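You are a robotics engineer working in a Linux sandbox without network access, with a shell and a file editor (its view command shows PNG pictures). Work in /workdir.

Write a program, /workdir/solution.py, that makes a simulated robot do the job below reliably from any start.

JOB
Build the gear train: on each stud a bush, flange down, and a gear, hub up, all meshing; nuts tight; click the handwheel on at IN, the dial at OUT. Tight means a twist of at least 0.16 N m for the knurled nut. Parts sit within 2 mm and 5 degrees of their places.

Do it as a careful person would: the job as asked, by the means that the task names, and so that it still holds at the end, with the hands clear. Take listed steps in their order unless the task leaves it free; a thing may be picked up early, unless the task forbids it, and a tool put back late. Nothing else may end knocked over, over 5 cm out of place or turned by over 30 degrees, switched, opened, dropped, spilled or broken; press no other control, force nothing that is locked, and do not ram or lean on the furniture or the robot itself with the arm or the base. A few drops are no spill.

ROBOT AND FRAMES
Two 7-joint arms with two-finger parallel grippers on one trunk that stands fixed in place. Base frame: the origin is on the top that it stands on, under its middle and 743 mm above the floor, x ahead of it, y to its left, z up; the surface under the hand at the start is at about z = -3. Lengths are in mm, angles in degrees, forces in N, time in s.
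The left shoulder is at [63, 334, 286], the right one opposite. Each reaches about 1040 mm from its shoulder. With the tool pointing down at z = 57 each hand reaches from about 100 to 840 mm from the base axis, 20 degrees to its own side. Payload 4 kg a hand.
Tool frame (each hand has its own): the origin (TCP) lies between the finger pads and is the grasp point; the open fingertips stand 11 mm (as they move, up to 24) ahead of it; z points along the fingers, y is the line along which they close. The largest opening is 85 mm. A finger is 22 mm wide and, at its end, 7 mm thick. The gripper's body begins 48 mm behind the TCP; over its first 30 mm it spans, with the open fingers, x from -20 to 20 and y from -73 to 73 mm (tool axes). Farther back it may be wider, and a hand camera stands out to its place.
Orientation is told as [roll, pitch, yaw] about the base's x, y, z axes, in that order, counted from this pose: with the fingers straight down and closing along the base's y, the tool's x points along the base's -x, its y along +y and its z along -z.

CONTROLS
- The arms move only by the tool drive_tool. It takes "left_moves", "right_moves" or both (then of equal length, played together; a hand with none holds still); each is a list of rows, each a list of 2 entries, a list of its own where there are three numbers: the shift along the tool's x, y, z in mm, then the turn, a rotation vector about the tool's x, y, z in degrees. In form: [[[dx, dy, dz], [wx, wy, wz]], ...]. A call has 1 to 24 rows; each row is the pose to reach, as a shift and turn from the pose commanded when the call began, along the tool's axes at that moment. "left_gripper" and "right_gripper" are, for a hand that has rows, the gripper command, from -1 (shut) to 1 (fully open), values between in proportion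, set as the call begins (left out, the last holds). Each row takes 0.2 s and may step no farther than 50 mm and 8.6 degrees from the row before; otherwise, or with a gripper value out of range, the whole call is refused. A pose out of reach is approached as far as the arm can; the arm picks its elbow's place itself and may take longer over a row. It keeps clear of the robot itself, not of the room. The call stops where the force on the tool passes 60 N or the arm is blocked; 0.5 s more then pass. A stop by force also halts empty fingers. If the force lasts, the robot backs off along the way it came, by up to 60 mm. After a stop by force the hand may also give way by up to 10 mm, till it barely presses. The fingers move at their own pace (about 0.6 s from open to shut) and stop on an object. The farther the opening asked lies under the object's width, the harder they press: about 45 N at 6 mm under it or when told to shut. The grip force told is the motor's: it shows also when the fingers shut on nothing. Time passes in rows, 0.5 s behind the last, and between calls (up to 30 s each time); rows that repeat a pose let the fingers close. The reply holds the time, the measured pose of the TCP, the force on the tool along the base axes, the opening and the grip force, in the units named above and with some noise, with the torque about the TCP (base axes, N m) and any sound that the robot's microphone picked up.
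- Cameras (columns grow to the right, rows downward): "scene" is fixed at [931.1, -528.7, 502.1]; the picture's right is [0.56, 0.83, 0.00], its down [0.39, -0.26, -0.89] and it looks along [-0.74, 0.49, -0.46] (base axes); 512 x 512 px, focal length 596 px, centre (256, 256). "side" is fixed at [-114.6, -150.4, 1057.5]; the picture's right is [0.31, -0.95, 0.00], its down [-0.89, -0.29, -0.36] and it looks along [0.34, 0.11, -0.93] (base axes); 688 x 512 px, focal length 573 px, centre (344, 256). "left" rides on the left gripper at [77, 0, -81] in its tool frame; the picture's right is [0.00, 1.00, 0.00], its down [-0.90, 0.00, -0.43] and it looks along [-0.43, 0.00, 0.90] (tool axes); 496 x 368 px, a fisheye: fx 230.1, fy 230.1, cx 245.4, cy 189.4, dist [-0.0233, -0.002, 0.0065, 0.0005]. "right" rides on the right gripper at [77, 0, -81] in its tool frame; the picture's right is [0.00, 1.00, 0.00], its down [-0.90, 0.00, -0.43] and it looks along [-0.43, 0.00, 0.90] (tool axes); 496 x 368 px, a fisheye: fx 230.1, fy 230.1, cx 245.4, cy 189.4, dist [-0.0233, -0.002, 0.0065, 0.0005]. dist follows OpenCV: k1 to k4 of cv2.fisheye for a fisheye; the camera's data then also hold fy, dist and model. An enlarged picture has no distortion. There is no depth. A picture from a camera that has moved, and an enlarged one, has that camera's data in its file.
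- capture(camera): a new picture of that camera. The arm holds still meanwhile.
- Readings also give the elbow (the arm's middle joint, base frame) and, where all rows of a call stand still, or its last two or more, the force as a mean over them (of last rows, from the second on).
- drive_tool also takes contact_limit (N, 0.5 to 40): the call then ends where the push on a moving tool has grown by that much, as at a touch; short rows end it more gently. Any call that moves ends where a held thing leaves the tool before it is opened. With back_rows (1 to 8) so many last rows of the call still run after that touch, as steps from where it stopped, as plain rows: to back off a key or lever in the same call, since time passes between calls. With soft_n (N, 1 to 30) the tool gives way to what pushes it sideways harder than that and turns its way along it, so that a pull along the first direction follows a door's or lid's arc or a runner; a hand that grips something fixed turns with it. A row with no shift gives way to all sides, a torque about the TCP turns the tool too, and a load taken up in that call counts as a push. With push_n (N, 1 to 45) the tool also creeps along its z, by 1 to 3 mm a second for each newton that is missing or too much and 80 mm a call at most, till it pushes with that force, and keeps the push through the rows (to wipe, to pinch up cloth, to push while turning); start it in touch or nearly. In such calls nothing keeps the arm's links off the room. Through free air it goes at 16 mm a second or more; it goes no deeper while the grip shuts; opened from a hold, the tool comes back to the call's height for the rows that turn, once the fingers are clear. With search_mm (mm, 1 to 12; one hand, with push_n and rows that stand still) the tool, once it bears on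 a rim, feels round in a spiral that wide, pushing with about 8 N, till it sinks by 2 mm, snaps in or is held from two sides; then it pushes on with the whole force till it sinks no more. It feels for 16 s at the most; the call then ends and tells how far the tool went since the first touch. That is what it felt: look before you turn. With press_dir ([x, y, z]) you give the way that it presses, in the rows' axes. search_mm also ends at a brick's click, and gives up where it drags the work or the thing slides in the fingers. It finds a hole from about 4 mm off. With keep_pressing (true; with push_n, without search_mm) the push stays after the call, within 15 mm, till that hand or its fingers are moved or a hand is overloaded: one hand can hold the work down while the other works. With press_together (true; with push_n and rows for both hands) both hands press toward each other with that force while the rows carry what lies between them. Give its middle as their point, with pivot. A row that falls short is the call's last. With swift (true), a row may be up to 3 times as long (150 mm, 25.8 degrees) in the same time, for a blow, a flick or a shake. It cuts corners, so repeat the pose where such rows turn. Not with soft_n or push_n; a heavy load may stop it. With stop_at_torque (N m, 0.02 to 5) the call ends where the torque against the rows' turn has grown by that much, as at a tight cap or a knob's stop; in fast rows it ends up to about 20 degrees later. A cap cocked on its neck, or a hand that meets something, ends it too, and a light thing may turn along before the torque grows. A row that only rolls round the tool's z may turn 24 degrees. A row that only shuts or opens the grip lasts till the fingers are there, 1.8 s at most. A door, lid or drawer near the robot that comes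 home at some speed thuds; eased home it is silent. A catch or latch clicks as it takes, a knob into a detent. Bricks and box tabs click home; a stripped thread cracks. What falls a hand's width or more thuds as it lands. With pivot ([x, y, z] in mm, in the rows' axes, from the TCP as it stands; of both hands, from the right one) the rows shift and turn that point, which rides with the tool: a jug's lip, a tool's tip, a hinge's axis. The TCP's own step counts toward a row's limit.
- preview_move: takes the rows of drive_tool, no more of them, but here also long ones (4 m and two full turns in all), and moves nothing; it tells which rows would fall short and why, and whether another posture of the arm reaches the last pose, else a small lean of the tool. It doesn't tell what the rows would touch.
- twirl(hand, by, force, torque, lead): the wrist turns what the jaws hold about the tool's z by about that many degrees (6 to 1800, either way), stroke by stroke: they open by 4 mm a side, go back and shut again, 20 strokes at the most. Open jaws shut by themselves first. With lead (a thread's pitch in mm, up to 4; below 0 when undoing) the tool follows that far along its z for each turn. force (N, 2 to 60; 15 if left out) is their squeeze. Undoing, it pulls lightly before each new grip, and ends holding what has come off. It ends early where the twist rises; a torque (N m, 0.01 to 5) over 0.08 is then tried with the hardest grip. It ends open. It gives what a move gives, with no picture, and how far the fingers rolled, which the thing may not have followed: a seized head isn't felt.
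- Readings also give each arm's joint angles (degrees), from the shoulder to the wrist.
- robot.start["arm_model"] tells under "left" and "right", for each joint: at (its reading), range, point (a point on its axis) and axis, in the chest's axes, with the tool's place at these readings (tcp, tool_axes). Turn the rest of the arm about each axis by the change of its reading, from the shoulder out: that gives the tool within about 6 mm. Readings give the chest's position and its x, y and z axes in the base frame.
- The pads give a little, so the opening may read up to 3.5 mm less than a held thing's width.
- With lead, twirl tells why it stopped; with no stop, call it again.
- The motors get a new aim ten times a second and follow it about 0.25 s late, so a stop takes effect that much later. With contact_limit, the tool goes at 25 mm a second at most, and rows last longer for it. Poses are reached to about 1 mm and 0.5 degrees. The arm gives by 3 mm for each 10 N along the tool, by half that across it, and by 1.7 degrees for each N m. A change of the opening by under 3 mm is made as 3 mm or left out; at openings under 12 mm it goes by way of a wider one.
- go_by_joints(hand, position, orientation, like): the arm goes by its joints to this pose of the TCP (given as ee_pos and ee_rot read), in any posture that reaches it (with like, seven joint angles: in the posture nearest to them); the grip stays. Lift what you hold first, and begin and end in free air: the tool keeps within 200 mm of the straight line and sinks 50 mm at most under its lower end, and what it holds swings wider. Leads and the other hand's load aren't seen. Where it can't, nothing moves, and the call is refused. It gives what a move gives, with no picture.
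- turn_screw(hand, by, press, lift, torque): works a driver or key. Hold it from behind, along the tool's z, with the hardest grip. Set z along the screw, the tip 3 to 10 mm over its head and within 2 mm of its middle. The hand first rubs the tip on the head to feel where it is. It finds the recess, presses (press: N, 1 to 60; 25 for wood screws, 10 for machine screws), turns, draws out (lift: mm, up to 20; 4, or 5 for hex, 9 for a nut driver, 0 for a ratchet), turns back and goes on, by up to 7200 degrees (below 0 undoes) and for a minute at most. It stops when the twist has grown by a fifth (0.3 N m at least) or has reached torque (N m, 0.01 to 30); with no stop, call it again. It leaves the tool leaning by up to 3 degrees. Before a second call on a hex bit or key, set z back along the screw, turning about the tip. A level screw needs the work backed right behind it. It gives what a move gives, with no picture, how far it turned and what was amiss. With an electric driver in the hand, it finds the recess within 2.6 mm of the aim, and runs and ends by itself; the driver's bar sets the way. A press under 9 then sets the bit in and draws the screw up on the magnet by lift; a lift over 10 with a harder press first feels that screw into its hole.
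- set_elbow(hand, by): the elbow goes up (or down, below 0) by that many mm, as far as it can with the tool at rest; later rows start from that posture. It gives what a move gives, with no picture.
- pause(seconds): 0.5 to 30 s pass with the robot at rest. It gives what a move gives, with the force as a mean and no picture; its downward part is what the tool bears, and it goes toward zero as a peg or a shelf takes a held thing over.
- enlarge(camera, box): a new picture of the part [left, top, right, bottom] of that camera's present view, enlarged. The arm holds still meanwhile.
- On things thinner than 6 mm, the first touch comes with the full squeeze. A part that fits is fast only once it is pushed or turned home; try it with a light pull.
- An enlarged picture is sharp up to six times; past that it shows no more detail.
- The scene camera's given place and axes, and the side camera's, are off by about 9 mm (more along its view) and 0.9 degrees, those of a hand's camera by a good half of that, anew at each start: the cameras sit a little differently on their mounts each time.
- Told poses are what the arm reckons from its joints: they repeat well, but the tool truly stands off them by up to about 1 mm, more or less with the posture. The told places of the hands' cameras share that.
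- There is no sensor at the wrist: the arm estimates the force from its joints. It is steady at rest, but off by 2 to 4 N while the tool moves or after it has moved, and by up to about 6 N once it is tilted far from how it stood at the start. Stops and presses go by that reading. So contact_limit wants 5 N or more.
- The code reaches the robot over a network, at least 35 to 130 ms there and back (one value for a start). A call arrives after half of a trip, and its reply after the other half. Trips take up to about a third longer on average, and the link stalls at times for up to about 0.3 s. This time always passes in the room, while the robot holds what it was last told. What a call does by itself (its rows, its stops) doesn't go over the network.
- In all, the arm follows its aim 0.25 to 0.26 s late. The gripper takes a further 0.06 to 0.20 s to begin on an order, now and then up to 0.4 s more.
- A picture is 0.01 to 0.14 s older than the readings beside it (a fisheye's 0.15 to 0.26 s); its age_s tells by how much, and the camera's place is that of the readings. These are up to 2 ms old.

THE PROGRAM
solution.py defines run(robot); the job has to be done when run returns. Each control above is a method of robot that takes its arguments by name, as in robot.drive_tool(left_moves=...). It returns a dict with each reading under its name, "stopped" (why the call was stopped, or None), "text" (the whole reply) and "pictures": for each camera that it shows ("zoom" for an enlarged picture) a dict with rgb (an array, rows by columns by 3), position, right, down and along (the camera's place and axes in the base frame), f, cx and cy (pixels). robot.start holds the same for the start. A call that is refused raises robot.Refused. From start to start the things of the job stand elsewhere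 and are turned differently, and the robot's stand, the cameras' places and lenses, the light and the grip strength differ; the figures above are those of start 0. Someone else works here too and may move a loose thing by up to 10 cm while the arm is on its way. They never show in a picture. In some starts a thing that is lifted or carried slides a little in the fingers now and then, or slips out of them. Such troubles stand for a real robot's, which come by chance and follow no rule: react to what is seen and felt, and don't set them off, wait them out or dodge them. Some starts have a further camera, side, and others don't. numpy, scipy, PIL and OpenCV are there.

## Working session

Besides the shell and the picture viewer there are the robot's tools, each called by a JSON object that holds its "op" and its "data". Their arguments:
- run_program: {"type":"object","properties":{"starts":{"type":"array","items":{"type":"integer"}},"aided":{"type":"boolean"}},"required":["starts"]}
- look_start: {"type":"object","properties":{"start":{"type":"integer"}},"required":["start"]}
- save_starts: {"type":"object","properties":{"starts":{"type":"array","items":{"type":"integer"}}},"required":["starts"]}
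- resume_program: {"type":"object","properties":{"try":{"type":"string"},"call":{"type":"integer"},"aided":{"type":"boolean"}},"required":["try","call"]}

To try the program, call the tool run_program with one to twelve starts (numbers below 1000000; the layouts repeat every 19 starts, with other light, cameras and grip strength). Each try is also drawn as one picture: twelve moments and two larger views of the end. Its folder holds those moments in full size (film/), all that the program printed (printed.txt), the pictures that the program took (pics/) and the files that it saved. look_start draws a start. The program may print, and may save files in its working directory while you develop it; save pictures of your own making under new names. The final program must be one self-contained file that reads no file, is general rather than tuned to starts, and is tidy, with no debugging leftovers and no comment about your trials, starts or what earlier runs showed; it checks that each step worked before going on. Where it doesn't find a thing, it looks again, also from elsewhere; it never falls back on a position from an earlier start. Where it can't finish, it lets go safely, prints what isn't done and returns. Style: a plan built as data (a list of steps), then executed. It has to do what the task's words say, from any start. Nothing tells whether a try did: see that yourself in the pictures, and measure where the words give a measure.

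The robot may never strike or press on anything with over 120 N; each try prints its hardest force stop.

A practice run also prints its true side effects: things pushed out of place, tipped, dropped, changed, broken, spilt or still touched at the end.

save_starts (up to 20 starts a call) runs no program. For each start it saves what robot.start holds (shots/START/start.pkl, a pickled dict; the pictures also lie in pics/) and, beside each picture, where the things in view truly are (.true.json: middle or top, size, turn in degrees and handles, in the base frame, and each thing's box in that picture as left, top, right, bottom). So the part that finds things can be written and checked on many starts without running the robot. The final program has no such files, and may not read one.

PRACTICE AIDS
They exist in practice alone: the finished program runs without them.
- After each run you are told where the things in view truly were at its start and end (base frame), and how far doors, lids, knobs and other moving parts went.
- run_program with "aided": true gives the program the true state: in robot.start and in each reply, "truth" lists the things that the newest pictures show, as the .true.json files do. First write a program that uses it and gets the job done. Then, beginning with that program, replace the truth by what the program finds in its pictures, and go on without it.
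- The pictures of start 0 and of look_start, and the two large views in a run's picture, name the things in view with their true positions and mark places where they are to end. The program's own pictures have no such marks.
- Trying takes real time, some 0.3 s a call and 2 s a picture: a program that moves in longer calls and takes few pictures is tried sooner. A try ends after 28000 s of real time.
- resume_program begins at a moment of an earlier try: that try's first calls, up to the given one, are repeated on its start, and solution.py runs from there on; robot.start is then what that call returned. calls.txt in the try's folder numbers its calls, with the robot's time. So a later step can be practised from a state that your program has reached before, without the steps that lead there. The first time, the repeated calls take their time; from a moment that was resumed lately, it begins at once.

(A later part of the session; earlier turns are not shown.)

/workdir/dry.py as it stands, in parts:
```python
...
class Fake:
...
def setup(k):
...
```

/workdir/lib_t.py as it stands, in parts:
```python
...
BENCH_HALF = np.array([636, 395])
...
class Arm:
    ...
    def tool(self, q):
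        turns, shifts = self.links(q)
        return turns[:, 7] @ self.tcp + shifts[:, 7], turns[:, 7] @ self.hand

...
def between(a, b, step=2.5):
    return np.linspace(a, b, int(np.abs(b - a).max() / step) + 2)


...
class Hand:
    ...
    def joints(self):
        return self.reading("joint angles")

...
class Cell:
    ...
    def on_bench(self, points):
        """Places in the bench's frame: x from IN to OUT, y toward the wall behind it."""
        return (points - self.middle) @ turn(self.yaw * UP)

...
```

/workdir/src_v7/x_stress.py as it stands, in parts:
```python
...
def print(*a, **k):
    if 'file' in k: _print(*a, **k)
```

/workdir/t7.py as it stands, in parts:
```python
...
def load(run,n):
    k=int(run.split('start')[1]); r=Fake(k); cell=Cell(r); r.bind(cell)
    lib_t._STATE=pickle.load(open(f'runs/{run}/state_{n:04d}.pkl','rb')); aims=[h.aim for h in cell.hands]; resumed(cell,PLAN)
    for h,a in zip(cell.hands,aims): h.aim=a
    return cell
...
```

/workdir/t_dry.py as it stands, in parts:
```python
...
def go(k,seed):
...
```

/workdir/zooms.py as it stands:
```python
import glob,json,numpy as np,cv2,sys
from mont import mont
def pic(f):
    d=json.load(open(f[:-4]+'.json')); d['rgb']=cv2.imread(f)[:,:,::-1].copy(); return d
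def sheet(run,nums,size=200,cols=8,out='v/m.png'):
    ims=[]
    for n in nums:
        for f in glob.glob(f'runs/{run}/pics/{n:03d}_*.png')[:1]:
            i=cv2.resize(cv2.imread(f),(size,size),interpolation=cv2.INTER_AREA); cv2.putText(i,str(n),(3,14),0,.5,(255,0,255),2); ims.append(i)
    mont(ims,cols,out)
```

View /workdir/v/m.png

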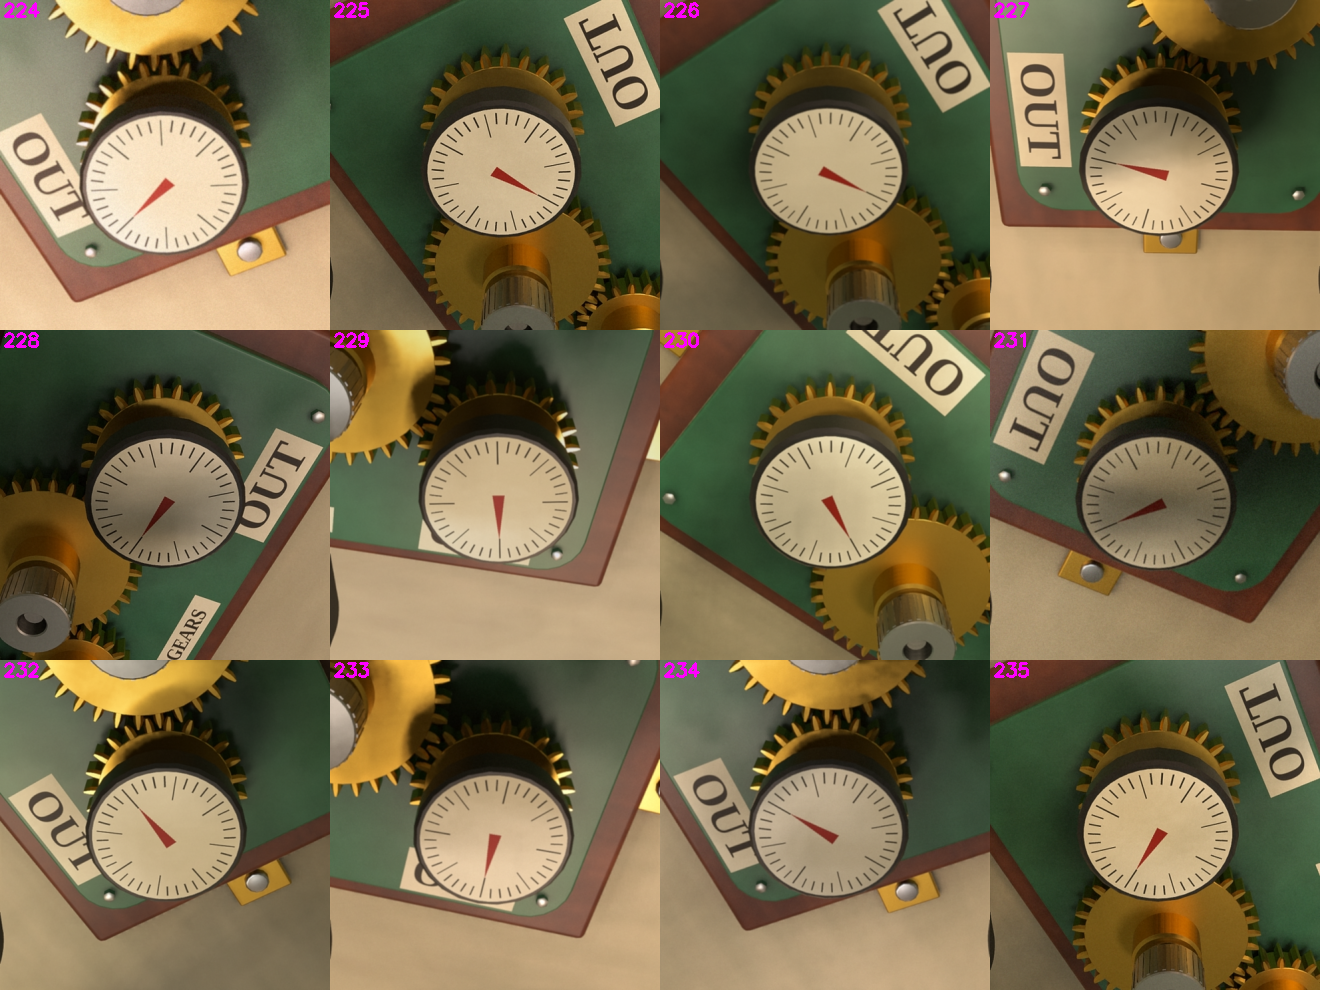

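{"op": "run_program", "data": {"starts": [236,237,238,239,240,241,242]}}

```text
start 236: the program ran to its end; ended at 3578 s after 1936 calls; force stops 0; side effects: cg bush on the floor; picture: runs/046_start236/film.png
truly, at the start (base frame, mm): gear bush middle [1.0, 164.0, 9.0], turned 176.0 degrees; smallest train gear middle [381.0, 198.0, 7.0], turned -72.0 degrees; gear bush middle [-183.0, -57.0, 9.0], turned 67.0 degrees; large train gear middle [459.0, -216.0, 7.0], turned -90.0 degrees; gear bush middle [273.0, -108.0, 9.0], turned 48.0 degrees; small train gear middle [-63.0, 267.0, 7.0], turned 157.0 degrees; gear bush middle [524.0, 50.0, 9.0], turned -167.0 degrees; largest train gear middle [18.0, -149.0, 7.0], turned -69.0 degrees; gear bush middle [443.0, 186.0, 9.0], turned -20.0 degrees; medium train gear middle [449.0, 65.0, 7.0], turned 92.0 degrees; knurled nut middle [116.0, 212.0, 5.0], turned 82.0 degrees; knurled nut middle [409.0, -98.0, 5.0], turned 60.0 degrees; knurled nut middle [396.0, -223.0, 5.0], turned 100.0 degrees; handwheel middle [208.0, 263.0, 18.0], turned -57.0 degrees; dial middle [261.0, 169.0, 7.0], turned 17.0 degrees; calculator middle [755.0, 301.0, 7.0], turned -13.0 degrees
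truly, at the end (base frame, mm): gear bush middle [173.0, 43.0, 33.0], turned 131.0 degrees; smallest train gear middle [381.0, 198.0, 7.0], turned -72.0 degrees; gear bush middle [-495.0, -417.0, -734.0], turned -74.0 degrees; large train gear middle [459.0, -216.0, 7.0], turned -90.0 degrees; gear bush middle [132.0, 26.0, 33.0], turned 152.0 degrees; small train gear middle [-63.0, 267.0, 7.0], turned 157.0 degrees; gear bush middle [260.0, 41.0, 33.0], turned -137.0 degrees; largest train gear middle [18.0, -149.0, 7.0], turned -69.0 degrees; gear bush middle [214.0, 17.0, 33.0], turned 10.0 degrees; medium train gear middle [449.0, 65.0, 7.0], turned 92.0 degrees; knurled nut middle [116.0, 212.0, 5.0], turned 82.0 degrees; knurled nut middle [409.0, -98.0, 5.0], turned 60.0 degrees; knurled nut middle [396.0, -223.0, 5.0], turned 100.0 degrees; handwheel middle [208.0, 263.0, 18.0], turned -57.0 degrees; dial middle [261.0, 169.0, 7.0], turned 17.0 degrees; calculator middle [755.0, 301.0, 7.0], turned -13.0 degrees
bush on stud 5: the bush is not where it was
bush on stud 5: the bush is not in the fingers any more
bush on stud 5: no bush is to be seen
Not done: bush on stud 5; gear in mesh on stud 1; gear in mesh on stud 2; gear in mesh on stud 3; gear in mesh on stud 4; gear in mesh on stud 5; nut tight on stud 2; nut tight on stud 3; nut tight on stud 4; handwheel clicked on at IN; dial clicked on at OUT

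start 237: the program ran to its end; ended at 1655 s after 869 calls; force stops 0; side effects: none; picture: runs/046_start237/film.png
truly, at the start (base frame, mm): gear bush middle [36.0, -202.0, 12.0], turned 55.0 degrees; smallest train gear middle [208.0, -239.0, 10.0], turned 176.0 degrees; gear bush middle [466.0, 73.0, 12.0], turned 19.0 degrees; large train gear middle [323.0, -410.0, 10.0], turned 60.0 degrees; gear bush middle [502.0, -222.0, 12.0], turned 150.0 degrees; small train gear middle [132.0, -180.0, 10.0], turned 129.0 degrees; gear bush middle [607.0, -241.0, 12.0], turned 75.0 degrees; largest train gear middle [196.0, 161.0, 10.0], turned 0.0 degrees; gear bush middle [316.0, -264.0, 12.0], turned 96.0 degrees; medium train gear middle [451.0, -326.0, 10.0], turned -146.0 degrees; knurled nut middle [420.0, -6.0, 8.0], turned 20.0 degrees; knurled nut middle [142.0, -16.0, 8.0], turned 137.0 degrees; knurled nut middle [457.0, -124.0, 8.0], turned 170.0 degrees; handwheel middle [2.0, 212.0, 21.0], turned 55.0 degrees; dial middle [510.0, -70.0, 10.0], turned -112.0 degrees
truly, at the end (base frame, mm): gear bush middle [349.0, -145.0, 36.0], turned 100.0 degrees; smallest train gear middle [247.0, -67.0, 37.0], turned -165.0 degrees; large train gear middle [288.0, -83.0, 37.0], turned -178.0 degrees; gear bush middle [288.0, -83.0, 36.0], turned -167.0 degrees; small train gear middle [299.0, -130.0, 37.0], turned -125.0 degrees; gear bush middle [369.0, -198.0, 36.0], turned 90.0 degrees; largest train gear middle [349.0, -145.0, 37.0], turned -43.0 degrees; gear bush middle [247.0, -66.0, 36.0], turned 125.0 degrees; medium train gear middle [369.0, -198.0, 37.0], turned -110.0 degrees; knurled nut middle [299.0, -130.0,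 56.0], turned -22.0 degrees; knurled nut middle [349.0, -146.0, 56.0], turned 76.0 degrees; knurled nut middle [288.0, -83.0, 56.0], turned -144.0 degrees; handwheel middle [247.0, -67.0, 64.0], turned 10.0 degrees; dial middle [369.0, -198.0, 52.0], turned -127.0 degrees
bush on stud 1: the bush is not where it was
The nut bears 0.32 N m.
The nut bears 0.30 N m.
The nut bears 0.32 N m.
The gear train is built.

start 238: the program ran to its end; ended at 1596 s after 894 calls; force stops 0; side effects: none; picture: runs/046_start238/film.png
truly, at the start (base frame, mm): gear bush middle [541.0, 364.0, 5.0], turned 74.0 degrees; smallest train gear middle [244.0, -157.0, 3.0], turned -9.0 degrees; gear bush middle [558.0, 118.0, 5.0], turned 56.0 degrees; large train gear middle [62.0, -179.0, 3.0], turned -88.0 degrees; gear bush middle [544.0, 302.0, 5.0], turned -119.0 degrees; small train gear middle [367.0, 417.0, 3.0], turned 176.0 degrees; gear bush middle [135.0, 95.0, 5.0], turned 48.0 degrees; largest train gear middle [634.0, 523.0, 3.0], turned 4.0 degrees; gear bush middle [495.0, 146.0, 5.0], turned 23.0 degrees; medium train gear middle [222.0, 252.0, 3.0], turned -32.0 degrees; knurled nut middle [405.0, -76.0, 1.0], turned -168.0 degrees; knurled nut middle [387.0, -122.0, 1.0], turned -10.0 degrees; knurled nut middle [204.0, 185.0, 1.0], turned 115.0 degrees; handwheel middle [621.0, 82.0, 14.0], turned 29.0 degrees; dial middle [293.0, -111.0, 3.0], turned 41.0 degrees
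truly, at the end (base frame, mm): gear bush middle [299.0, 88.0, 29.0], turned 15.0 degrees; smallest train gear middle [411.0, 229.0, 30.0], turned 68.0 degrees; gear bush middle [401.0, 186.0, 29.0], turned 67.0 degrees; large train gear middle [401.0, 186.0, 30.0], turned -3.0 degrees; gear bush middle [349.0, 116.0, 29.0], turned -166.0 degrees; small train gear middle [356.0, 168.0, 30.0], turned 120.0 degrees; gear bush middle [356.0, 168.0, 29.0], turned 39.0 degrees; largest train gear middle [349.0, 116.0, 30.0], turned -28.0 degrees; gear bush middle [411.0, 229.0, 29.0], turned 41.0 degrees; medium train gear middle [300.0, 88.0, 30.0], turned -37.0 degrees; knurled nut middle [356.0, 168.0, 49.0], turned -168.0 degrees; knurled nut middle [349.0, 116.0, 49.0], turned 6.0 degrees; knurled nut middle [401.0, 186.0, 49.0], turned -35.0 degrees; handwheel middle [411.0, 229.0, 56.0], turned 43.0 degrees; dial middle [300.0, 88.0, 45.0], turned 85.0 degrees; parts bin middle [34.0, -759.0, 55.0], turned -40.0 degrees
The nut bears 0.31 N m.
The nut bears 0.31 N m.
The nut bears 0.19 N m.
nut tight on stud 4: the nut is not home yet
The nut bears 0.31 N m.
The gear train is built.

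start 239: the program ran to its end; ended at 1513 s after 848 calls; force stops 0; side effects: none; picture: runs/046_start239/film.png
truly, at the start (base frame, mm): gear bush middle [224.0, -59.0, 7.0], turned -66.0 degrees; smallest train gear middle [546.0, -139.0, 5.0], turned -15.0 degrees; gear bush middle [227.0, 184.0, 7.0], turned -107.0 degrees; large train gear middle [446.0, -190.0, 5.0], turned -127.0 degrees; gear bush middle [371.0, 120.0, 7.0], turned -35.0 degrees; small train gear middle [105.0, -16.0, 5.0], turned 109.0 degrees; gear bush middle [642.0, -208.0, 7.0], turned 97.0 degrees; largest train gear middle [43.0, -112.0, 5.0], turned 112.0 degrees; gear bush middle [395.0, -88.0, 7.0], turned 13.0 degrees; medium train gear middle [588.0, 292.0, 5.0], turned -116.0 degrees; knurled nut middle [88.0, 81.0, 3.0], turned 170.0 degrees; knurled nut middle [518.0, 143.0, 3.0], turned 175.0 degrees; knurled nut middle [571.0, 99.0, 3.0], turned -146.0 degrees; handwheel middle [94.0, 180.0, 16.0], turned -85.0 degrees; dial middle [629.0, 107.0, 5.0], turned 166.0 degrees
truly, at the end (base frame, mm): gear bush middle [388.0, 1.0, 31.0], turned -53.0 degrees; smallest train gear middle [306.0, 7.0, 32.0], turned 31.0 degrees; gear bush middle [434.0, 26.0, 31.0], turned -140.0 degrees; large train gear middle [347.0, 26.0, 32.0], turned -87.0 degrees; gear bush middle [346.0, 26.0, 31.0], turned -49.0 degrees; small train gear middle [388.0, 1.0, 32.0], turned 56.0 degrees; gear bush middle [486.0, 5.0, 31.0], turned 123.0 degrees; largest train gear middle [434.0, 26.0, 32.0], turned -140.0 degrees; gear bush middle [306.0, 7.0, 31.0], turned 16.0 degrees; medium train gear middle [486.0, 5.0, 32.0], turned -158.0 degrees; knurled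 nut middle [434.0, 27.0, 51.0], turned 110.0 degrees; knurled nut middle [346.0, 25.0, 51.0], turned 158.0 degrees; knurled nut middle [388.0, 1.0, 51.0], turned 172.0 degrees; handwheel middle [306.0, 8.0, 58.0], turned -115.0 degrees; dial middle [486.0, 5.0, 47.0], turned -179.0 degrees
The nut bears 0.32 N m.
The nut bears 0.28 N m.
The nut bears 0.30 N m.
The gear train is built.

start 240: the program ran to its end; ended at 1588 s after 880 calls; force stops 0; side effects: none; picture: runs/046_start240/film.png
truly, at the start (base frame, mm): gear bush middle [44.0, 194.0, 6.0], turned -7.0 degrees; smallest train gear middle [430.0, -460.0, 4.0], turned 78.0 degrees; gear bush middle [120.0, 165.0, 6.0], turned -120.0 degrees; large train gear middle [452.0, -347.0, 4.0], turned 128.0 degrees; gear bush middle [227.0, 150.0, 6.0], turned -165.0 degrees; small train gear middle [103.0, 93.0, 4.0], turned -147.0 degrees; gear bush middle [555.0, -287.0, 6.0], turned -178.0 degrees; largest train gear middle [256.0, 270.0, 4.0], turned 116.0 degrees; gear bush middle [595.0, -85.0, 6.0], turned -147.0 degrees; medium train gear middle [415.0, -36.0, 4.0], turned 123.0 degrees; knurled nut middle [248.0, 67.0, 1.0], turned -66.0 degrees; knurled nut middle [92.0, -71.0, 1.0], turned 80.0 degrees; knurled nut middle [496.0, -256.0, 1.0], turned 103.0 degrees; handwheel middle [12.0, -167.0, 15.0], turned -33.0 degrees; dial middle [514.0, -98.0, 3.0], turned -140.0 degrees
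truly, at the end (base frame, mm): gear bush middle [348.0, -198.0, 30.0], turned -96.0 degrees; smallest train gear middle [228.0, -65.0, 31.0], turned 172.0 degrees; gear bush middle [329.0, -145.0, 29.0], turned -159.0 degrees; large train gear middle [268.0, -82.0, 31.0], turned 167.0 degrees; gear bush middle [228.0, -65.0, 30.0], turned 175.0 degrees; small train gear middle [279.0, -130.0, 31.0], turned -142.0 degrees; gear bush middle [268.0, -82.0, 29.0], turned -100.0 degrees; largest train gear middle [329.0, -145.0, 31.0], turned 21.0 degrees; gear bush middle [279.0, -130.0, 29.0], turned -112.0 degrees; medium train gear middle [349.0, -198.0, 31.0], turned 29.0 degrees; knurled nut middle [268.0, -82.0, 50.0], turned -79.0 degrees; knurled nut middle [279.0, -130.0, 50.0], turned 67.0 degrees; knurled nut middle [329.0, -146.0, 50.0], turned 117.0 degrees; handwheel middle [228.0, -65.0, 57.0], turned -33.0 degrees; dial middle [349.0, -198.0, 45.0], turned -79.0 degrees
The nut bears 0.32 N m.
The nut bears 0.35 N m.
The nut bears 0.23 N m.
The gear train is built.

start 241: the program ran to its end; ended at 1552 s after 864 calls; force stops 0; side effects: none; picture: runs/046_start241/film.png
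truly, at the start (base frame, mm): gear bush middle [458.0, 228.0, 12.0], turned -97.0 degrees; smallest train gear middle [200.0, 63.0, 11.0], turned 79.0 degrees; gear bush middle [254.0, 324.0, 12.0], turned 165.0 degrees; large train gear middle [461.0, -100.0, 11.0], turned -155.0 degrees; gear bush middle [396.0, 531.0, 12.0], turned -73.0 degrees; small train gear middle [240.0, 171.0, 11.0], turned -65.0 degrees; gear bush middle [580.0, -165.0, 12.0], turned -78.0 degrees; largest train gear middle [372.0, 399.0, 11.0], turned 173.0 degrees; gear bush middle [287.0, -153.0, 12.0], turned -9.0 degrees; medium train gear middle [134.0, -135.0, 11.0], turned 134.0 degrees; knurled nut middle [335.0, 469.0, 8.0], turned -19.0 degrees; knurled nut middle [566.0, 155.0, 8.0], turned -132.0 degrees; knurled nut middle [275.0, -49.0, 8.0], turned -108.0 degrees; handwheel middle [587.0, 404.0, 22.0], turned 162.0 degrees; dial middle [516.0, 52.0, 10.0], turned 87.0 degrees
truly, at the end (base frame, mm): gear bush middle [342.0, 234.0, 36.0], turned -77.0 degrees; smallest train gear middle [343.0, 234.0, 38.0], turned 76.0 degrees; gear bush middle [363.0, 194.0, 36.0], turned 149.0 degrees; large train gear middle [363.0, 194.0, 37.0], turned -70.0 degrees; gear bush middle [348.0, 53.0, 36.0], turned -148.0 degrees; small train gear middle [340.0, 152.0, 37.0], turned -179.0 degrees; gear bush middle [368.0, 107.0, 36.0], turned -46.0 degrees; largest train gear middle [368.0, 107.0, 37.0], turned 137.0 degrees; gear bush middle [340.0, 151.0, 36.0], turned 29.0 degrees; medium train gear middle [349.0, 53.0, 38.0], turned 138.0 degrees; knurled nut middle [368.0, 107.0, 57.0], turned -96.0 degrees; knurled nut middle [340.0, 151.0, 57.0], turned -162.0 degrees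; knurled nut middle [363.0, 194.0, 57.0], turned -95.0 degrees; handwheel middle [343.0, 234.0, 64.0], turned 132.0 degrees; dial middle [349.0, 53.0, 52.0], turned 72.0 degrees
The nut bears 0.27 N m.
The nut bears 0.23 N m.
The nut bears 0.29 N m.
The gear train is built.

start 242: the program ran to its end; ended at 1442 s after 818 calls; force stops 0; side effects: none; picture: runs/046_start242/film.png
truly, at the start (base frame, mm): gear bush middle [83.0, 192.0, 4.0], turned -73.0 degrees; smallest train gear middle [308.0, -234.0, 2.0], turned -137.0 degrees; gear bush middle [523.0, 291.0, 4.0], turned -124.0 degrees; large train gear middle [152.0, -64.0, 2.0], turned 41.0 degrees; gear bush middle [304.0, 461.0, 4.0], turned 39.0 degrees; small train gear middle [516.0, 193.0, 2.0], turned -79.0 degrees; gear bush middle [545.0, -137.0, 4.0], turned 89.0 degrees; largest train gear middle [383.0, 425.0, 2.0], turned -4.0 degrees; gear bush middle [382.0, -116.0, 4.0], turned -76.0 degrees; medium train gear middle [557.0, -44.0, 2.0], turned -98.0 degrees; knurled nut middle [486.0, -123.0, -1.0], turned 119.0 degrees; knurled nut middle [437.0, -74.0, -1.0], turned 79.0 degrees; knurled nut middle [368.0, -54.0, -1.0], turned 17.0 degrees; handwheel middle [185.0, 369.0, 13.0], turned -17.0 degrees; dial middle [268.0, -151.0, 1.0], turned 29.0 degrees; calculator middle [629.0, -377.0, 1.0], turned -97.0 degrees
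truly, at the end (base frame, mm): gear bush middle [293.0, 216.0, 28.0], turned -82.0 degrees; smallest train gear middle [294.0, 216.0, 29.0], turned -56.0 degrees; gear bush middle [292.0, 134.0, 28.0], turned -167.0 degrees; large train gear middle [314.0, 177.0, 29.0], turned 83.0 degrees; gear bush middle [321.0, 90.0, 28.0], turned -34.0 degrees; small train gear middle [292.0, 134.0, 29.0], turned 169.0 degrees; gear bush middle [302.0, 36.0, 28.0], turned 119.0 degrees; largest train gear middle [321.0, 90.0, 29.0], turned -34.0 degrees; gear bush middle [314.0, 177.0, 28.0], turned -47.0 degrees; medium train gear middle [303.0, 37.0, 29.0], turned -112.0 degrees; knurled nut middle [321.0, 90.0, 48.0], turned 133.0 degrees; knurled nut middle [292.0, 134.0, 48.0], turned 80.0 degrees; knurled nut middle [314.0, 177.0, 48.0], turned 34.0 degrees; handwheel middle [294.0, 216.0, 55.0], turned -48.0 degrees; dial middle [303.0, 37.0, 43.0], turned 29.0 degrees; calculator middle [629.0, -377.0, 1.0], turned -97.0 degrees
The nut bears 0.27 N m.
The nut bears 0.30 N m.
The nut bears 0.25 N m.
The gear train is built.
```

```bash
cd /workdir && cat src/c_room.py | sed -n 18,110p; ls runs/046_start236; sed -n '380,470p' runs/046_start236/calls.txt | tr '\n' ';'; python - <<'E'
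from zooms import *
for f in sorted(glob.glob('runs/046_start236/pics/*.json'),key=lambda f:int(f.split('/')[-1].split('_')[0]))[135:200]:
    d=json.load(open(f)); print(f.split('/')[-1][:-5],np.round(d['position']).astype(int).tolist(),end='; ')
E
```

```text
        return np.hypot(np.maximum(a, 0), np.maximum(b, 0)) + np.minimum(np.maximum(a, b), 0)


# The robot's mast (foot, neck, plate, boss, pole, head) and the plates under its arms.
TRUNK = [Solid((0, 0, 20), (53, 53, 30), 53), Solid((0, 0, 65), (40, 40, 22), 40),
         Solid((-18, 0, 98), (97, 34, 16), 12), Solid((-76, 0, 104), (39, 39, 22), 39),
         Solid((-78, 0, 420), (20, 20, 325), 20, turn([0, -14.2, 0])),
         Solid((-135, 0, 790), (70, 75, 100), 20),
         Solid((60, 330, -3), (52, 52, 6)), Solid((60, -330, -3), (52, 52, 6))]
MAST_SPHERES = np.array([(0, 0, 20, 60), (0, 0, 65, 45), (-135, 0, 790, 110)]
                        + [(x, 0, 100, 40) for x in (-78, -40, 0, 30, 55)]
                        + [(-0.253 * z, 0, 112 + z, 22) for z in range(0, 620, 20)])


def sphere_gaps(centres, radii, others, other_radii):
    """For each posture of a batch, the least gap between two sets of spheres."""
    squares = (np.sum(centres ** 2, -1)[..., None] + np.sum(others ** 2, -1)[..., None, :]
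               - 2 * centres @ np.swapaxes(others, -1, -2))
    return (np.sqrt(np.maximum(squares, 0)) - radii[:, None] - other_radii).min((-2, -1))


def between(a, b, step=2.5):
    return np.linspace(a, b, int(np.abs(b - a).max() / step) + 2)


def find_path(arm, start, goal, gaps, rng):
    """Joint waypoints from start to goal along which gaps(postures) stays wide enough, or None.
    Two random trees grow toward each other; the longer that takes, the less room is wanted."""
    ends, wanted = np.array([start, goal]), 25
    at_ends, droop = gaps(ends), max(DROOP, arm.droop(ends).max() + 5)

    def free(q):
        away = np.linalg.norm(q[:, None] - ends, axis=-1)
        clear = gaps(q) > np.minimum((at_ends - 2 + 0.25 * away).min(1), wanted)
        return clear & (arm.droop(q) < droop)

    def grow(tree, aim):
        nodes, parents = tree
        near = int(np.argmin(np.linalg.norm(np.array(nodes) - aim, axis=1)))
        steps = between(nodes[near], aim)[1:]
        clear = free(steps)
        count = len(steps) if clear.all() else int(np.argmin(clear) * 0.8)
        if count:
            nodes.append(steps[count - 1])
            parents.append(near)
        return count > 0, clear.all()

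    def branch(tree):
        chain = [len(tree[0]) - 1]
        while chain[-1]:
            chain.append(tree[1][chain[-1]])
        return [tree[0][i] for i in chain]

    if free(between(start, goal)).all():
        return [start, goal]
    trees = ([start], [0]), ([goal], [0])
    for attempt in range(700):
        wanted = max(25 - attempt / 30, 12)
        own, other = trees[attempt % 2], trees[1 - attempt % 2]
        aim = start + rng.random(7) * (goal - start) + rng.normal(0, min(12 + attempt / 3, 80), 7)
        aim[[1, 3]] *= min(2 * rng.random(), 1)     # drawn up, the arm is most free to turn
        if rng.random() < 0.5:
            aim = np.where(rng.random(7) < 0.5, aim, rng.choice(own[0]))
        if grow(own, np.clip(aim, arm.low + 5, arm.high - 5))[0] and grow(other, own[0][-1])[1]:
            break
    else:
        return None
    path = branch(trees[0])[::-1] + branch(trees[1])[1:]
    for _ in range(60):
        i, j = np.sort(rng.integers(0, len(path) - 1, 2))
        a, b = (path[k] + rng.random() * (path[k + 1] - path[k]) for k in (i, j))
        if i < j and free(between(a, b)).all():
            path = path[:i + 1] + [a, b] + path[j + 1:]
    short = [0]
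    while short[-1] < len(path) - 1:
        short.append(next(j for j in range(len(path) - 1, short[-1], -1)
                          if j == short[-1] + 1 or free(between(path[short[-1]], path[j])).all()))
    return [path[i] for i in short]


def gentle_legs(arm, a, b):
    """Splits a joint move till the tool neither swings wide nor sinks on any leg."""
    places = arm.tool(np.linspace(a, b, 15))[0]
    swing = np.linalg.norm(places - np.linspace(places[0], places[-1], 15), axis=1).max()
    if swing < 170 and places[:, 2].min() > places[[0, -1], 2].min() - 35:
        return [b]
    return gentle_legs(arm, a, (a + b) / 2) + gentle_legs(arm, (a + b) / 2, b)


calls.txt
film
film.png
pics
printed.txt
solution.py
380 508.2 s go_by_joints;381 512.3 s go_by_joints;382 516.2 s go_by_joints;383 518.7 s go_by_joints;384 522.0 s go_by_joints;385 523.1 s pause;386 523.1 s enlarge;387 527.8 s go_by_joints;388 528.8 s pause;389 528.9 s enlarge;390 533.9 s go_by_joints;391 536.2 s go_by_joints;392 538.7 s go_by_joints;393 541.6 s go_by_joints;394 542.4 s go_by_joints;395 543.4 s pause;396 543.4 s enlarge;397 546.9 s go_by_joints;398 549.1 s go_by_joints;399 551.5 s go_by_joints;400 553.7 s go_by_joints;401 556.1 s go_by_joints;402 557.5 s go_by_joints;403 559.8 s go_by_joints;404 561.3 s go_by_joints;405 565.7 s go_by_joints;406 568.8 s go_by_joints;407 570.7 s go_by_joints;408 574.2 s go_by_joints;409 577.7 s go_by_joints;410 578.7 s pause;411 578.7 s enlarge;412 591.7 s go_by_joints;413 591.8 s preview_move;414 593.0 s drive_tool;415 594.1 s pause;416 594.1 s enlarge;417 595.3 s drive_tool;418 599.0 s drive_tool;419 600.1 s drive_tool;420 601.1 s pause;421 601.2 s enlarge;422 602.4 s drive_tool;423 603.5 s drive_tool;424 605.8 s go_by_joints;425 607.5 s go_by_joints;426 608.7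 s drive_tool;427 613.6 s go_by_joints;428 614.6 s pause;429 614.6 s capture;430 615.0 s enlarge;431 615.2 s enlarge;432 615.4 s enlarge;433 615.5 s enlarge;434 620.1 s go_by_joints;435 622.7 s go_by_joints;436 625.2 s go_by_joints;437 629.3 s go_by_joints;438 631.8 s go_by_joints;439 633.9 s go_by_joints;440 636.0 s go_by_joints;441 640.0 s go_by_joints;442 641.0 s pause;443 641.2 s enlarge;444 645.3 s go_by_joints;445 650.6 s go_by_joints;446 654.6 s go_by_joints;447 658.5 s go_by_joints;448 663.7 s go_by_joints;449 668.7 s go_by_joints;450 669.7 s pause;451 669.8 s enlarge;452 673.2 s go_by_joints;453 677.5 s go_by_joints;454 680.8 s go_by_joints;455 684.1 s go_by_joints;456 686.7 s go_by_joints;457 690.4 s go_by_joints;458 694.9 s go_by_joints;459 695.9 s pause;460 695.9 s enlarge;461 698.0 s go_by_joints;462 700.2 s go_by_joints;463 701.9 s go_by_joints;464 702.9 s pause;465 703.0 s enlarge;466 709.0 s go_by_joints;467 712.2 s go_by_joints;468 713.2 s pause;469 713.3 s capture;470 713.8 s enlarge;240_zoom [401, 86, 484]; 241_zoom [401, 86, 484]; 242_zoom [401, 86, 484]; 243_zoom [401, 86, 484]; 244_zoom [401, 86, 484]; 245_zoom [401, 86, 484]; 246_zoom [401, 86, 484]; 247_zoom [401, 86, 484]; 255_right [-204, -44, 466]; 256_zoom [-204, -44, 466]; 257_zoom [-204, -44, 466]; 258_zoom [-204, -44, 466]; 259_zoom [-204, -44, 466]; 260_zoom [-204, -44, 466]; 261_zoom [-204, -44, 466]; 262_zoom [-204, -44, 466]; 263_zoom [-204, -44, 466]; 264_zoom [-204, -44, 466]; 265_zoom [-204, -44, 466]; 266_zoom [-204, -44, 466]; 267_zoom [-204, -44, 466]; 286_zoom [234, -176, 166]; 291_zoom [234, -174, 111]; 299_zoom [206, 5, 173]; 307_zoom [207, 6, 175]; 317_zoom [-67, 124, 166]; 323_zoom [-67, 125, 111]; 330_zoom [98, 62, 186]; 339_zoom [98, 62, 176]; 351_zoom [387, 240, 166]; 356_zoom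 [389, 240, 111]; 363_zoom [140, 36, 186]; 372_zoom [140, 36, 176]; 378_zoom [486, 117, 166]; 383_zoom [486, 117, 111]; 391_zoom [193, 79, 185]; 399_zoom [193, 79, 175]; 409_zoom [-258, -39, 166]; 413_right [-300, -180, 368]; 414_zoom [-300, -180, 368]; 415_zoom [-300, -180, 368]; 416_zoom [-300, -180, 368]; 417_zoom [-300, -180, 368]; 418_zoom [-300, -180, 368]; 419_zoom [-300, -180, 368]; 420_zoom [-300, -180, 368]; 430_zoom [-389, -123, 210]; 433_zoom [-185, 120, 210]; 441_zoom [105, -123, 211]; 457_zoom [-185, -366, 210]; 462_zoom [-192, -68, 166]; 468_zoom [-192, -67, 110]; 476_right [-160, -340, 301]; 477_zoom [-160, -340, 301]; 478_zoom [-160, -340, 301]; 479_zoom [-160, -340, 301]; 480_zoom [-160, -340, 301]; 491_zoom [-111, -283, 212]; 500_zoom [-400, -525, 213]; 509_zoom [-400, -38, 213]; 514_zoom [-483, -327, 197]; 519_left [-218, -9, 358]; 520_zoom [-218, -9, 358]; 521_zoom [-218, -9, 358]; 522_zoom [-218, -9, 358]; 
```

View /workdir/runs/046_start236/film.png

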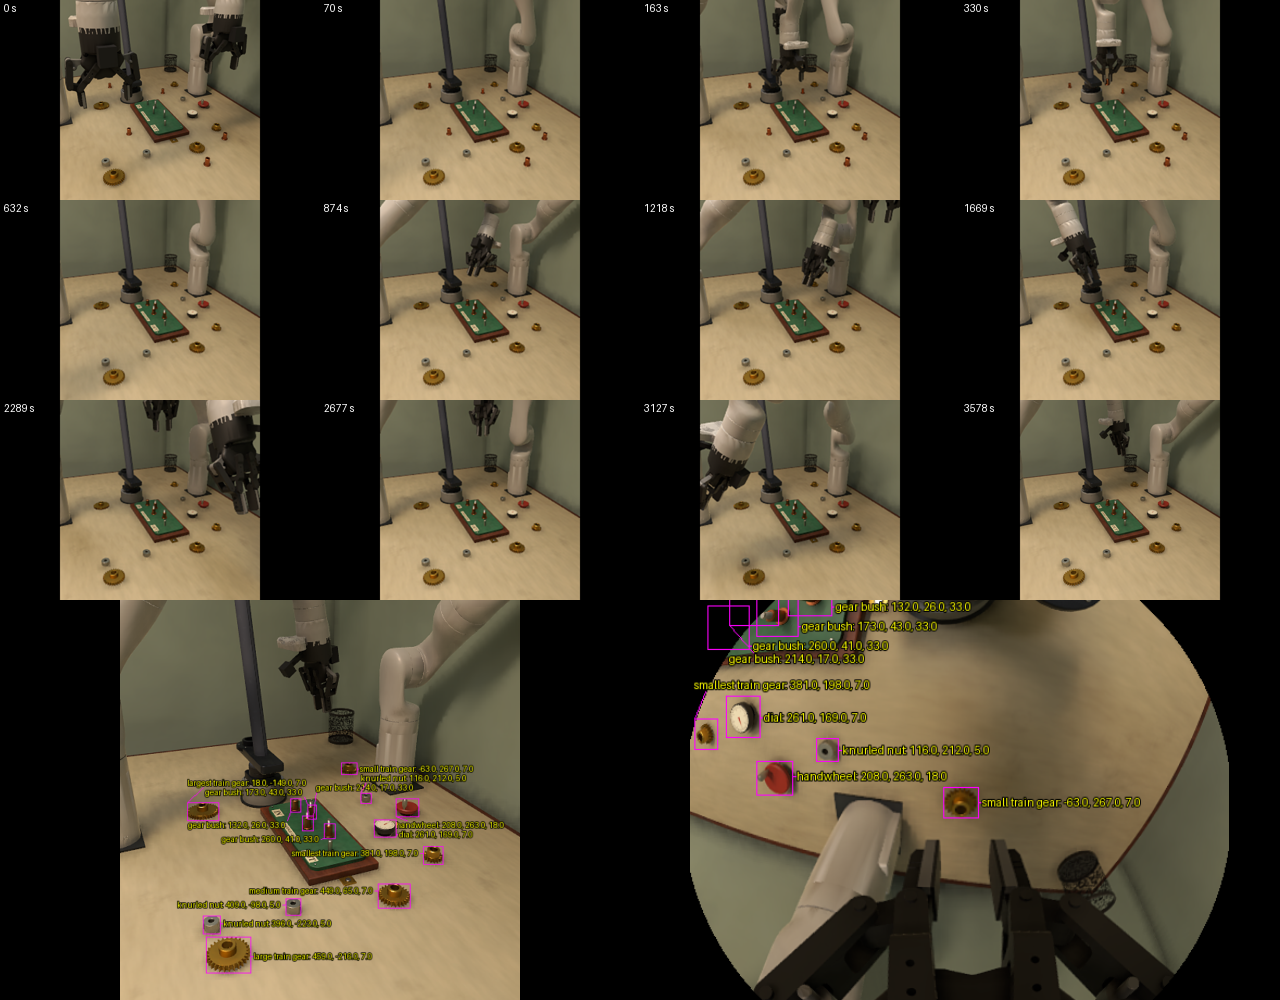

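```bash
cd /workdir && cat dry.py; cat t_dry.py; sed -n 18,141p src/b_arm.py
```

```text
from devlib import *
import lib_t,sys,time
from lib_t import *
lib_t.note=lambda *a:None
lib_t.keep=lambda *a,**k:None
lib_t.checkpoint=lambda *a:None
class Fake:
    class Refused(Exception): pass
    def __init__(s,k): s.start=start(k); s.n=0
    def capture(s,camera): return s.start
    def bind(s,cell): s.c=cell; s.H={h.name:h for h in cell.hands}
    def reply(s,h,q,w=None):
        (p,),(A,)=h.arm.tool(q); s.n+=1
        o={'stopped':None,h.name+'_joint angles':q,h.name+'_ee_pos':p,h.name+'_ee_rot':Rotation.from_matrix(A@POINTING_DOWN).as_euler('xyz',degrees=True)}
        if w is not None: o[h.name+'_width']=w
        return o
    def go_by_joints(s,hand,position,orientation,like): return s.reply(s.H[hand],np.array(like))
    def preview_move(s,**k): return {'text':''}
    def pause(s,seconds): return {}
    def drive_tool(s,**k):
        h=s.H['left' if 'left_moves' in k else 'right']; q=h.joints(); (p,),(A,)=h.arm.tool(q)
        for d,w in k[h.name+'_moves']:
            (q,),ok=h.arm.follow(q,p+A@d,(A@turn(w))[None])
        g=k.get(h.name+'_gripper')
        return s.reply(h,q,None if g is None else max(23,(g+1)*42.5))
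def setup(k):
    r=Fake(k); cell=Cell(r); r.bind(cell); find_board(cell)
    T={}
    for c in ('scene','side','left','right'):
        try:
            for t in truth(k,c): T[tuple(t['centre'])]=t
        except FileNotFoundError: pass
    lib_t._D['truth']=list(T.values()); cell.parts=true_parts(); cell.middle[2]=cell.parts[0].foot[2]; lib_t._D['truth']=None
    for h in cell.hands: h.studs=cell.middle+np.array([(-90,0,24),(-50,20,24),(-8,-5,24),(40,20,24),(90,0,24)])@turn(cell.yaw*UP).T
    cell.train=[GEARS[i] for i in (0,3,1,4,2)]
    return cell
from dry import *
def sight(cell,hand,part): return np.zeros(3)
lib_t.sight=sight; lib_t.well_held=lambda h:True
lib_t.Hand.close_up=lambda *a:None
lib_t.match=lambda v,s,f,*a:(f,1); lib_t.refine=lambda v,s,f,a:(f,a,1)
def go(k,seed):
    cell=setup(k); rng=np.random.default_rng(seed); t0=time.time()
    if seed:
        for p in cell.parts:
            for _ in range(50):
                f=p.foot+heading(rng.uniform(0,360))*rng.uniform(30,100)
                if open_bench(cell,f+(p.shape.radius+3)*heading(np.arange(0,360,45))).all() and all(apart(f,o.foot)>p.shape.radius+o.shape.radius+10 for o in cell.parts if o is not p): p.foot=f;break
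    R=cell.robot; orig=R.drive_tool; W={}
    def dt(**kw):
        o=orig(**kw)
        for n in ('left','right'):
            if n+'_width' in o: o[n+'_width']=max(W['w'],(kw[n+'_gripper']+1)*42.5)
        return o
    R.drive_tool=dt
    for st in PLAN[5:]:
        sh,stud,_=st.arguments; W['w']=(sh or cell.train[stud]).width
        if not carry_out(cell,Step(st.what,fit,(sh,stud,lambda *a:True),4)):
            p=loose_part(cell,sh or cell.train[stud]); print('FAILED',k,seed,st.what,p.foot,cell.on_bench(p.foot)); p.foot=cell.hands[0].studs[stud].copy(); p.stud=stud
    print('layout',k,seed,R.n,'calls',round(time.time()-t0),'s',flush=True)
if __name__=='__main__':
    for k in sys.argv[2:]: go(int(k),int(sys.argv[1]))


def fingertip(opening):
    """How far the fingertips stand ahead of the TCP."""
    return float(np.interp(opening, [0, 15, 30, 45, 60, 72, 85],
                           [24.3, 24.0, 23.0, 21.2, 18.3, 15.2, 11.0]))


def finger_spheres(opening):
    tip, y = fingertip(opening), opening / 2
    one = np.array([
        (-7, y + 3.5, tip - 4, 5), (7, y + 3.5, tip - 4, 5), (0, y + 3.5, tip - 20, 11.5),
        (0, y + 10, tip - 42, 16), (0, 30 + 0.55 * y, tip - 64, 20), (0, 46, -80, 22)])
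    return np.vstack([one, one * [1, -1, 1, 1]])


class Arm:
    """Kinematics of one arm, for whole batches of postures at a time."""

    def __init__(self, name, model, chest):
        self.name = name
        self.low, self.high = np.array(model["range"]).T
        points = np.vstack([model["point"], model["tcp"]]) + chest
        axes = unit(np.vstack([model["axis"], model["tool_axes"]]))
        for j, angle in enumerate(model["at"]):
            back = turn(-angle * axes[j])
            points[j + 1:] = (points[j + 1:] - points[j]) @ back.T + points[j]
            axes[j + 1:] = axes[j + 1:] @ back.T
        self.points, self.tcp = points[:7], points[7]
        self.axes, self.hand = axes[:7], Rotation.from_matrix(axes[7:].T).as_matrix()
        self.shoulder = np.r_[points[0, :2], points[1, 2]]
        self.lengths = np.diff(points[[1, 3, 5, 7], 2])
        side = np.sign(self.shoulder[1])
        self.body = self.shoulder + ARM_SPHERES[:, :3] * [0, side, 1]

    def links(self, q):
        """Turn and shift of the foot and each link, away from the stretched arm."""
        q = np.atleast_2d(q)
        turns, shifts = [np.tile(np.eye(3), (len(q), 1, 1))], [np.zeros((len(q), 3))]
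        for j in range(7):
            step = turn(q[:, j, None] * self.axes[j])
            shifts.append(shifts[-1] + apply(turns[-1], self.points[j] - step @ self.points[j]))
            turns.append(turns[-1] @ step)
        return np.stack(turns, 1), np.stack(shifts, 1)

    def tool(self, q):
        turns, shifts = self.links(q)
        return turns[:, 7] @ self.tcp + shifts[:, 7], turns[:, 7] @ self.hand

    def spheres(self, q, opening, load=None):
        """Centres and radii of the spheres that cover the arm and, if given, its load."""
        turns, shifts = self.links(q)
        link = ARM_SPHERES[:, 0].astype(int)
        hand = np.vstack([HAND_SPHERES, finger_spheres(opening)] + ([] if load is None else [load]))
        stretched = hand[:, :3] @ self.hand.T + self.tcp
        centres = [apply(turns[:, link], self.body) + shifts[:, link],
                   stretched @ turns[:, 7].transpose(0, 2, 1) + shifts[:, 7:]]
        return np.concatenate(centres, 1), np.r_[ARM_SPHERES[:, 3], hand[:, 3]]

    def slack(self, q):
        """How far the nearest joint is from its stop."""
        return np.minimum(q - self.low, self.high - q).min(-1)

    def droop(self, q):
        """How far the elbow hangs under the highest place that it could take."""
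        turns, shifts = self.links(q)
        elbow, wrist = (turns[:, j] @ self.points[j] + shifts[:, j] - self.shoulder for j in (3, 5))
        along = unit(wrist)
        out = elbow - along * np.sum(elbow * along, 1, keepdims=True)
        return np.linalg.norm(out, axis=1) * np.linalg.norm(along[:, :2], axis=1) - out[:, 2]

    def follow(self, q, places, axes, rounds=5):
        """The postures next to q that give these tool poses, and which of them do."""
        q = np.array(q, float, ndmin=2)
        for _ in range(rounds):
            turns, shifts = self.links(q)
            tcp = turns[:, 7] @ self.tcp + shifts[:, 7]
            twist = turn_vector(axes @ (turns[:, 7] @ self.hand).transpose(0, 2, 1))
            miss = np.hstack([places - tcp, 300 * np.radians(twist)])
            spin = apply(turns[:, :7], self.axes)
            lever = tcp[:, None] - apply(turns[:, :7], self.points) - shifts[:, :7]
            rates = np.concatenate([np.cross(spin, lever), 300 * spin], 2)
            normal = rates.transpose(0, 2, 1) @ rates + 30 * np.eye(6)
            q += np.clip(np.degrees(rates @ np.linalg.solve(normal, miss[..., None]))[..., 0], -25, 25)
        return q, (np.linalg.norm(miss, axis=1) < 1) & (self.slack(q) > 2)

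    def postures(self, places, axes, swivels=(0, -25, 25, -50, 50, -75, 75)):
        """All kinds of postures for a batch of tool poses, and the pose that each one serves."""
        upper, fore, hand = self.lengths
        reach = places - hand * axes[:, :, 2] - self.shoulder
        span = np.linalg.norm(reach, axis=1)
        index, swivel = combinations(np.flatnonzero((span > 240) & (span < upper + fore - 3)),
                                     np.radians(swivels))
        if not len(index):
            return np.zeros((0, 7)), index
        reach, span = reach[index], span[index, None]
        along = reach / span
        level = unit(np.cross(along, UP))
        out = np.cos(swivel)[:, None] * np.cross(level, along) + np.sin(swivel)[:, None] * level
        cosine = (upper ** 2 + span ** 2 - fore ** 2) / (2 * upper * span)
        first = cosine * along + np.sqrt(1 - cosine ** 2) * out
        second = unit(reach - upper * first)
        hinge = unit(np.cross(first, second))
        bend = np.degrees(np.arccos(np.sum(first * second, 1, keepdims=True)))
        forearm = np.stack([np.cross(hinge, second), hinge, second], 1)
        shoulders = self.ball_joint(np.stack([np.cross(hinge, first), hinge, first], 2))
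        wrists = self.ball_joint(forearm @ axes[index] @ self.hand.T)
        q = np.vstack([np.hstack([s, bend, w]) for s in shoulders for w in wrists])
        q, index = q * np.sign(self.axes.sum(1)), np.tile(index, 4)
        keep = self.slack(q) > 0
        if not keep.any():
            return q[keep], index[keep]
        q, good = self.follow(q[keep], places[index[keep]], axes[index[keep]], 4)
        return q[good], index[keep][good]

    @staticmethod
    def ball_joint(m):
        """Both sets of z, y, z angles that make up these turns."""
        a = np.arctan2(m[:, 1, 2], m[:, 0, 2])
        rest = np.cos(a)[:, None] * m[:, 1] - np.sin(a)[:, None] * m[:, 0]
        one = np.degrees([a, np.arccos(np.clip(m[:, 2, 2], -1, 1)), np.arctan2(rest[:, 0], rest[:, 1])]).T
        return one, (one * [1, -1, 1] + [0, 180, 0]) % 360 - 180
```

```bash
cd /workdir && cat > lib.sh <<'E'
#!/bin/bash
cd /workdir/src; cat a_head.py a2_parts.py b_arm.py c_room.py d_view.py e_board.py f_fit.py g_cell.py h_see.py i_work.py j_plan.py y_dev.py > ../lib_t.py
E
chmod +x lib.sh; ./lib.sh; cat > t_carry.py <<'E'
from t_dry import *
import t_dry
C=[]
_g=Fake.go_by_joints
def g(s,hand,position,orientation,like):
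    h=s.H[hand]
    if h.load:
        P=s.c.on_bench(h.arm.tool(between(h.joints(),np.array(like),1))[0])
        if not C or C[-1][0] is not h.load: C.append([h.load,hand,[],h.joints(),None])
        C[-1][2].append(P); C[-1][4]=np.array(like)
    return _g(s,hand,position,orientation,like)
Fake.go_by_joints=g
if __name__=='__main__':
  S=[]
  for k in sys.argv[2:]:
    C.clear(); go(int(k),int(sys.argv[1]))
    for load,hand,P,a,b in C:
        P=np.vstack(P); edge=(BENCH_HALF-np.abs(P[:,:2])).min(1); L=np.linalg.norm(np.diff(P,axis=0),axis=1).sum()
        S.append((edge.min(),P[:,2].max(),L,len(P),(edge<80).sum(),(P[:,2]>300).sum()))
        if edge.min()<80 or P[:,2].max()>330: print('   ',load.shape.name,hand,'from',P[0].round(),'edge',edge.min().round(),'top',P[:,2].max().round(),'len',L.round(),a.round(),b.round())
  S=np.array(S); print('carries',len(S),'near edge',(S[:,0]<80).sum(),'beyond',(S[:,0]<0).sum(),'high',(S[:,1]>330).sum(),'mean len',S[:,2].mean().round(),'deg',S[:,3].mean().round(),'share near edge',S[:,4].sum()/S[:,3].sum(),'share high',S[:,5].sum()/S[:,3].sum())
E
export OMP_NUM_THREADS=1; (timeout 560 python t_carry.py 0 0 1 2 3 4 5 6 7 8 9 > o1.txt 2>&1 & timeout 560 python t_carry.py 0 10 11 12 13 14 15 16 17 18 > o2.txt 2>&1; wait); cat o1.txt o2.txt | tr -s ' ' | cut -c1-200; python -c "
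from dry import *
c=setup(8)
for h in c.hands: print(h.arm.low,h.arm.high,c.on_bench(h.arm.shoulder),h.arm.lengths)
print(c.on_bench(np.array([[-280,-350,0],[-150,-130,0],[0,0,0]])))"
```

```text
layout 0 0 331 calls 29 s
 handwheel left from [-390. -273. 150.] edge -2.0 top 1010.0 len 2546.0 [ 160. 65. 27. 61. 13. 105. -139.] [ 75. 61. 27. 72. 37. 71. -122.]
layout 1 0 308 calls 24 s
 smallest gear right from [ 443. -103. 150.] edge -28.0 top 1111.0 len 2608.0 [143. 51. 32. 69. -8. 90. 36.] [74. 49. 31. 75. 9. 58. 92.]
layout 2 0 300 calls 25 s
layout 3 0 315 calls 25 s
layout 4 0 285 calls 27 s
layout 5 0 352 calls 32 s
 large gear left from [ 297. -153. 154.] edge -406.0 top 1074.0 len 3731.0 [-126. -37. 135. 99. 30. 57. -95.] [-36. 21. -77. 134. 29. 45. -33.]
 dial left from [426. -98. 150.] edge -355.0 top 1192.0 len 4877.0 [-126. -59. 119. 68. 50. 79. -110.] [ 8. 27. -60. 123. 32. 48. -118.]
layout 6 0 303 calls 28 s
layout 7 0 336 calls 26 s
layout 8 0 283 calls 21 s
layout 9 0 316 calls 27 s
carries 164 near edge 4 beyond 4 high 4 mean len 361.0 deg 54.0 share near edge 0.04891612756781296 share high 0.09090909090909091
layout 10 0 281 calls 22 s
layout 11 0 291 calls 27 s
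layout 12 0 302 calls 24 s
layout 13 0 271 calls 21 s
 bush left from [288. -68. 152.] edge -480.0 top 1131.0 len 3834.0 [-139. -43. 142. 83. 28. 63. 141.] [ 33. 18. -0. 119. 0. 43. 147.]
layout 14 0 273 calls 21 s
layout 15 0 280 calls 22 s
layout 16 0 307 calls 25 s
layout 17 0 272 calls 23 s
layout 18 0 278 calls 20 s
carries 138 near edge 1 beyond 1 high 1 mean len 301.0 deg 44.0 share near edge 0.022761256022595114 share high 0.024256521016780195
[-175. -126. -175.    2. -175. -117. -175.] [175. 126. 175. 145. 175. 117. 175.] [-185.77  289.91  290.7 ] [420.79 314.33 309.5 ]
[-175. -126. -175.    2. -175. -117. -175.] [175. 126. 175. 145. 175. 117. 175.] [-128.25 -367.58  290.7 ] [420.76 314.34 309.5 ]
[[-465.41 -417.15    5.  ]
 [-355.08 -186.66    5.  ]
 [-216.98  -44.08    5.  ]]
```

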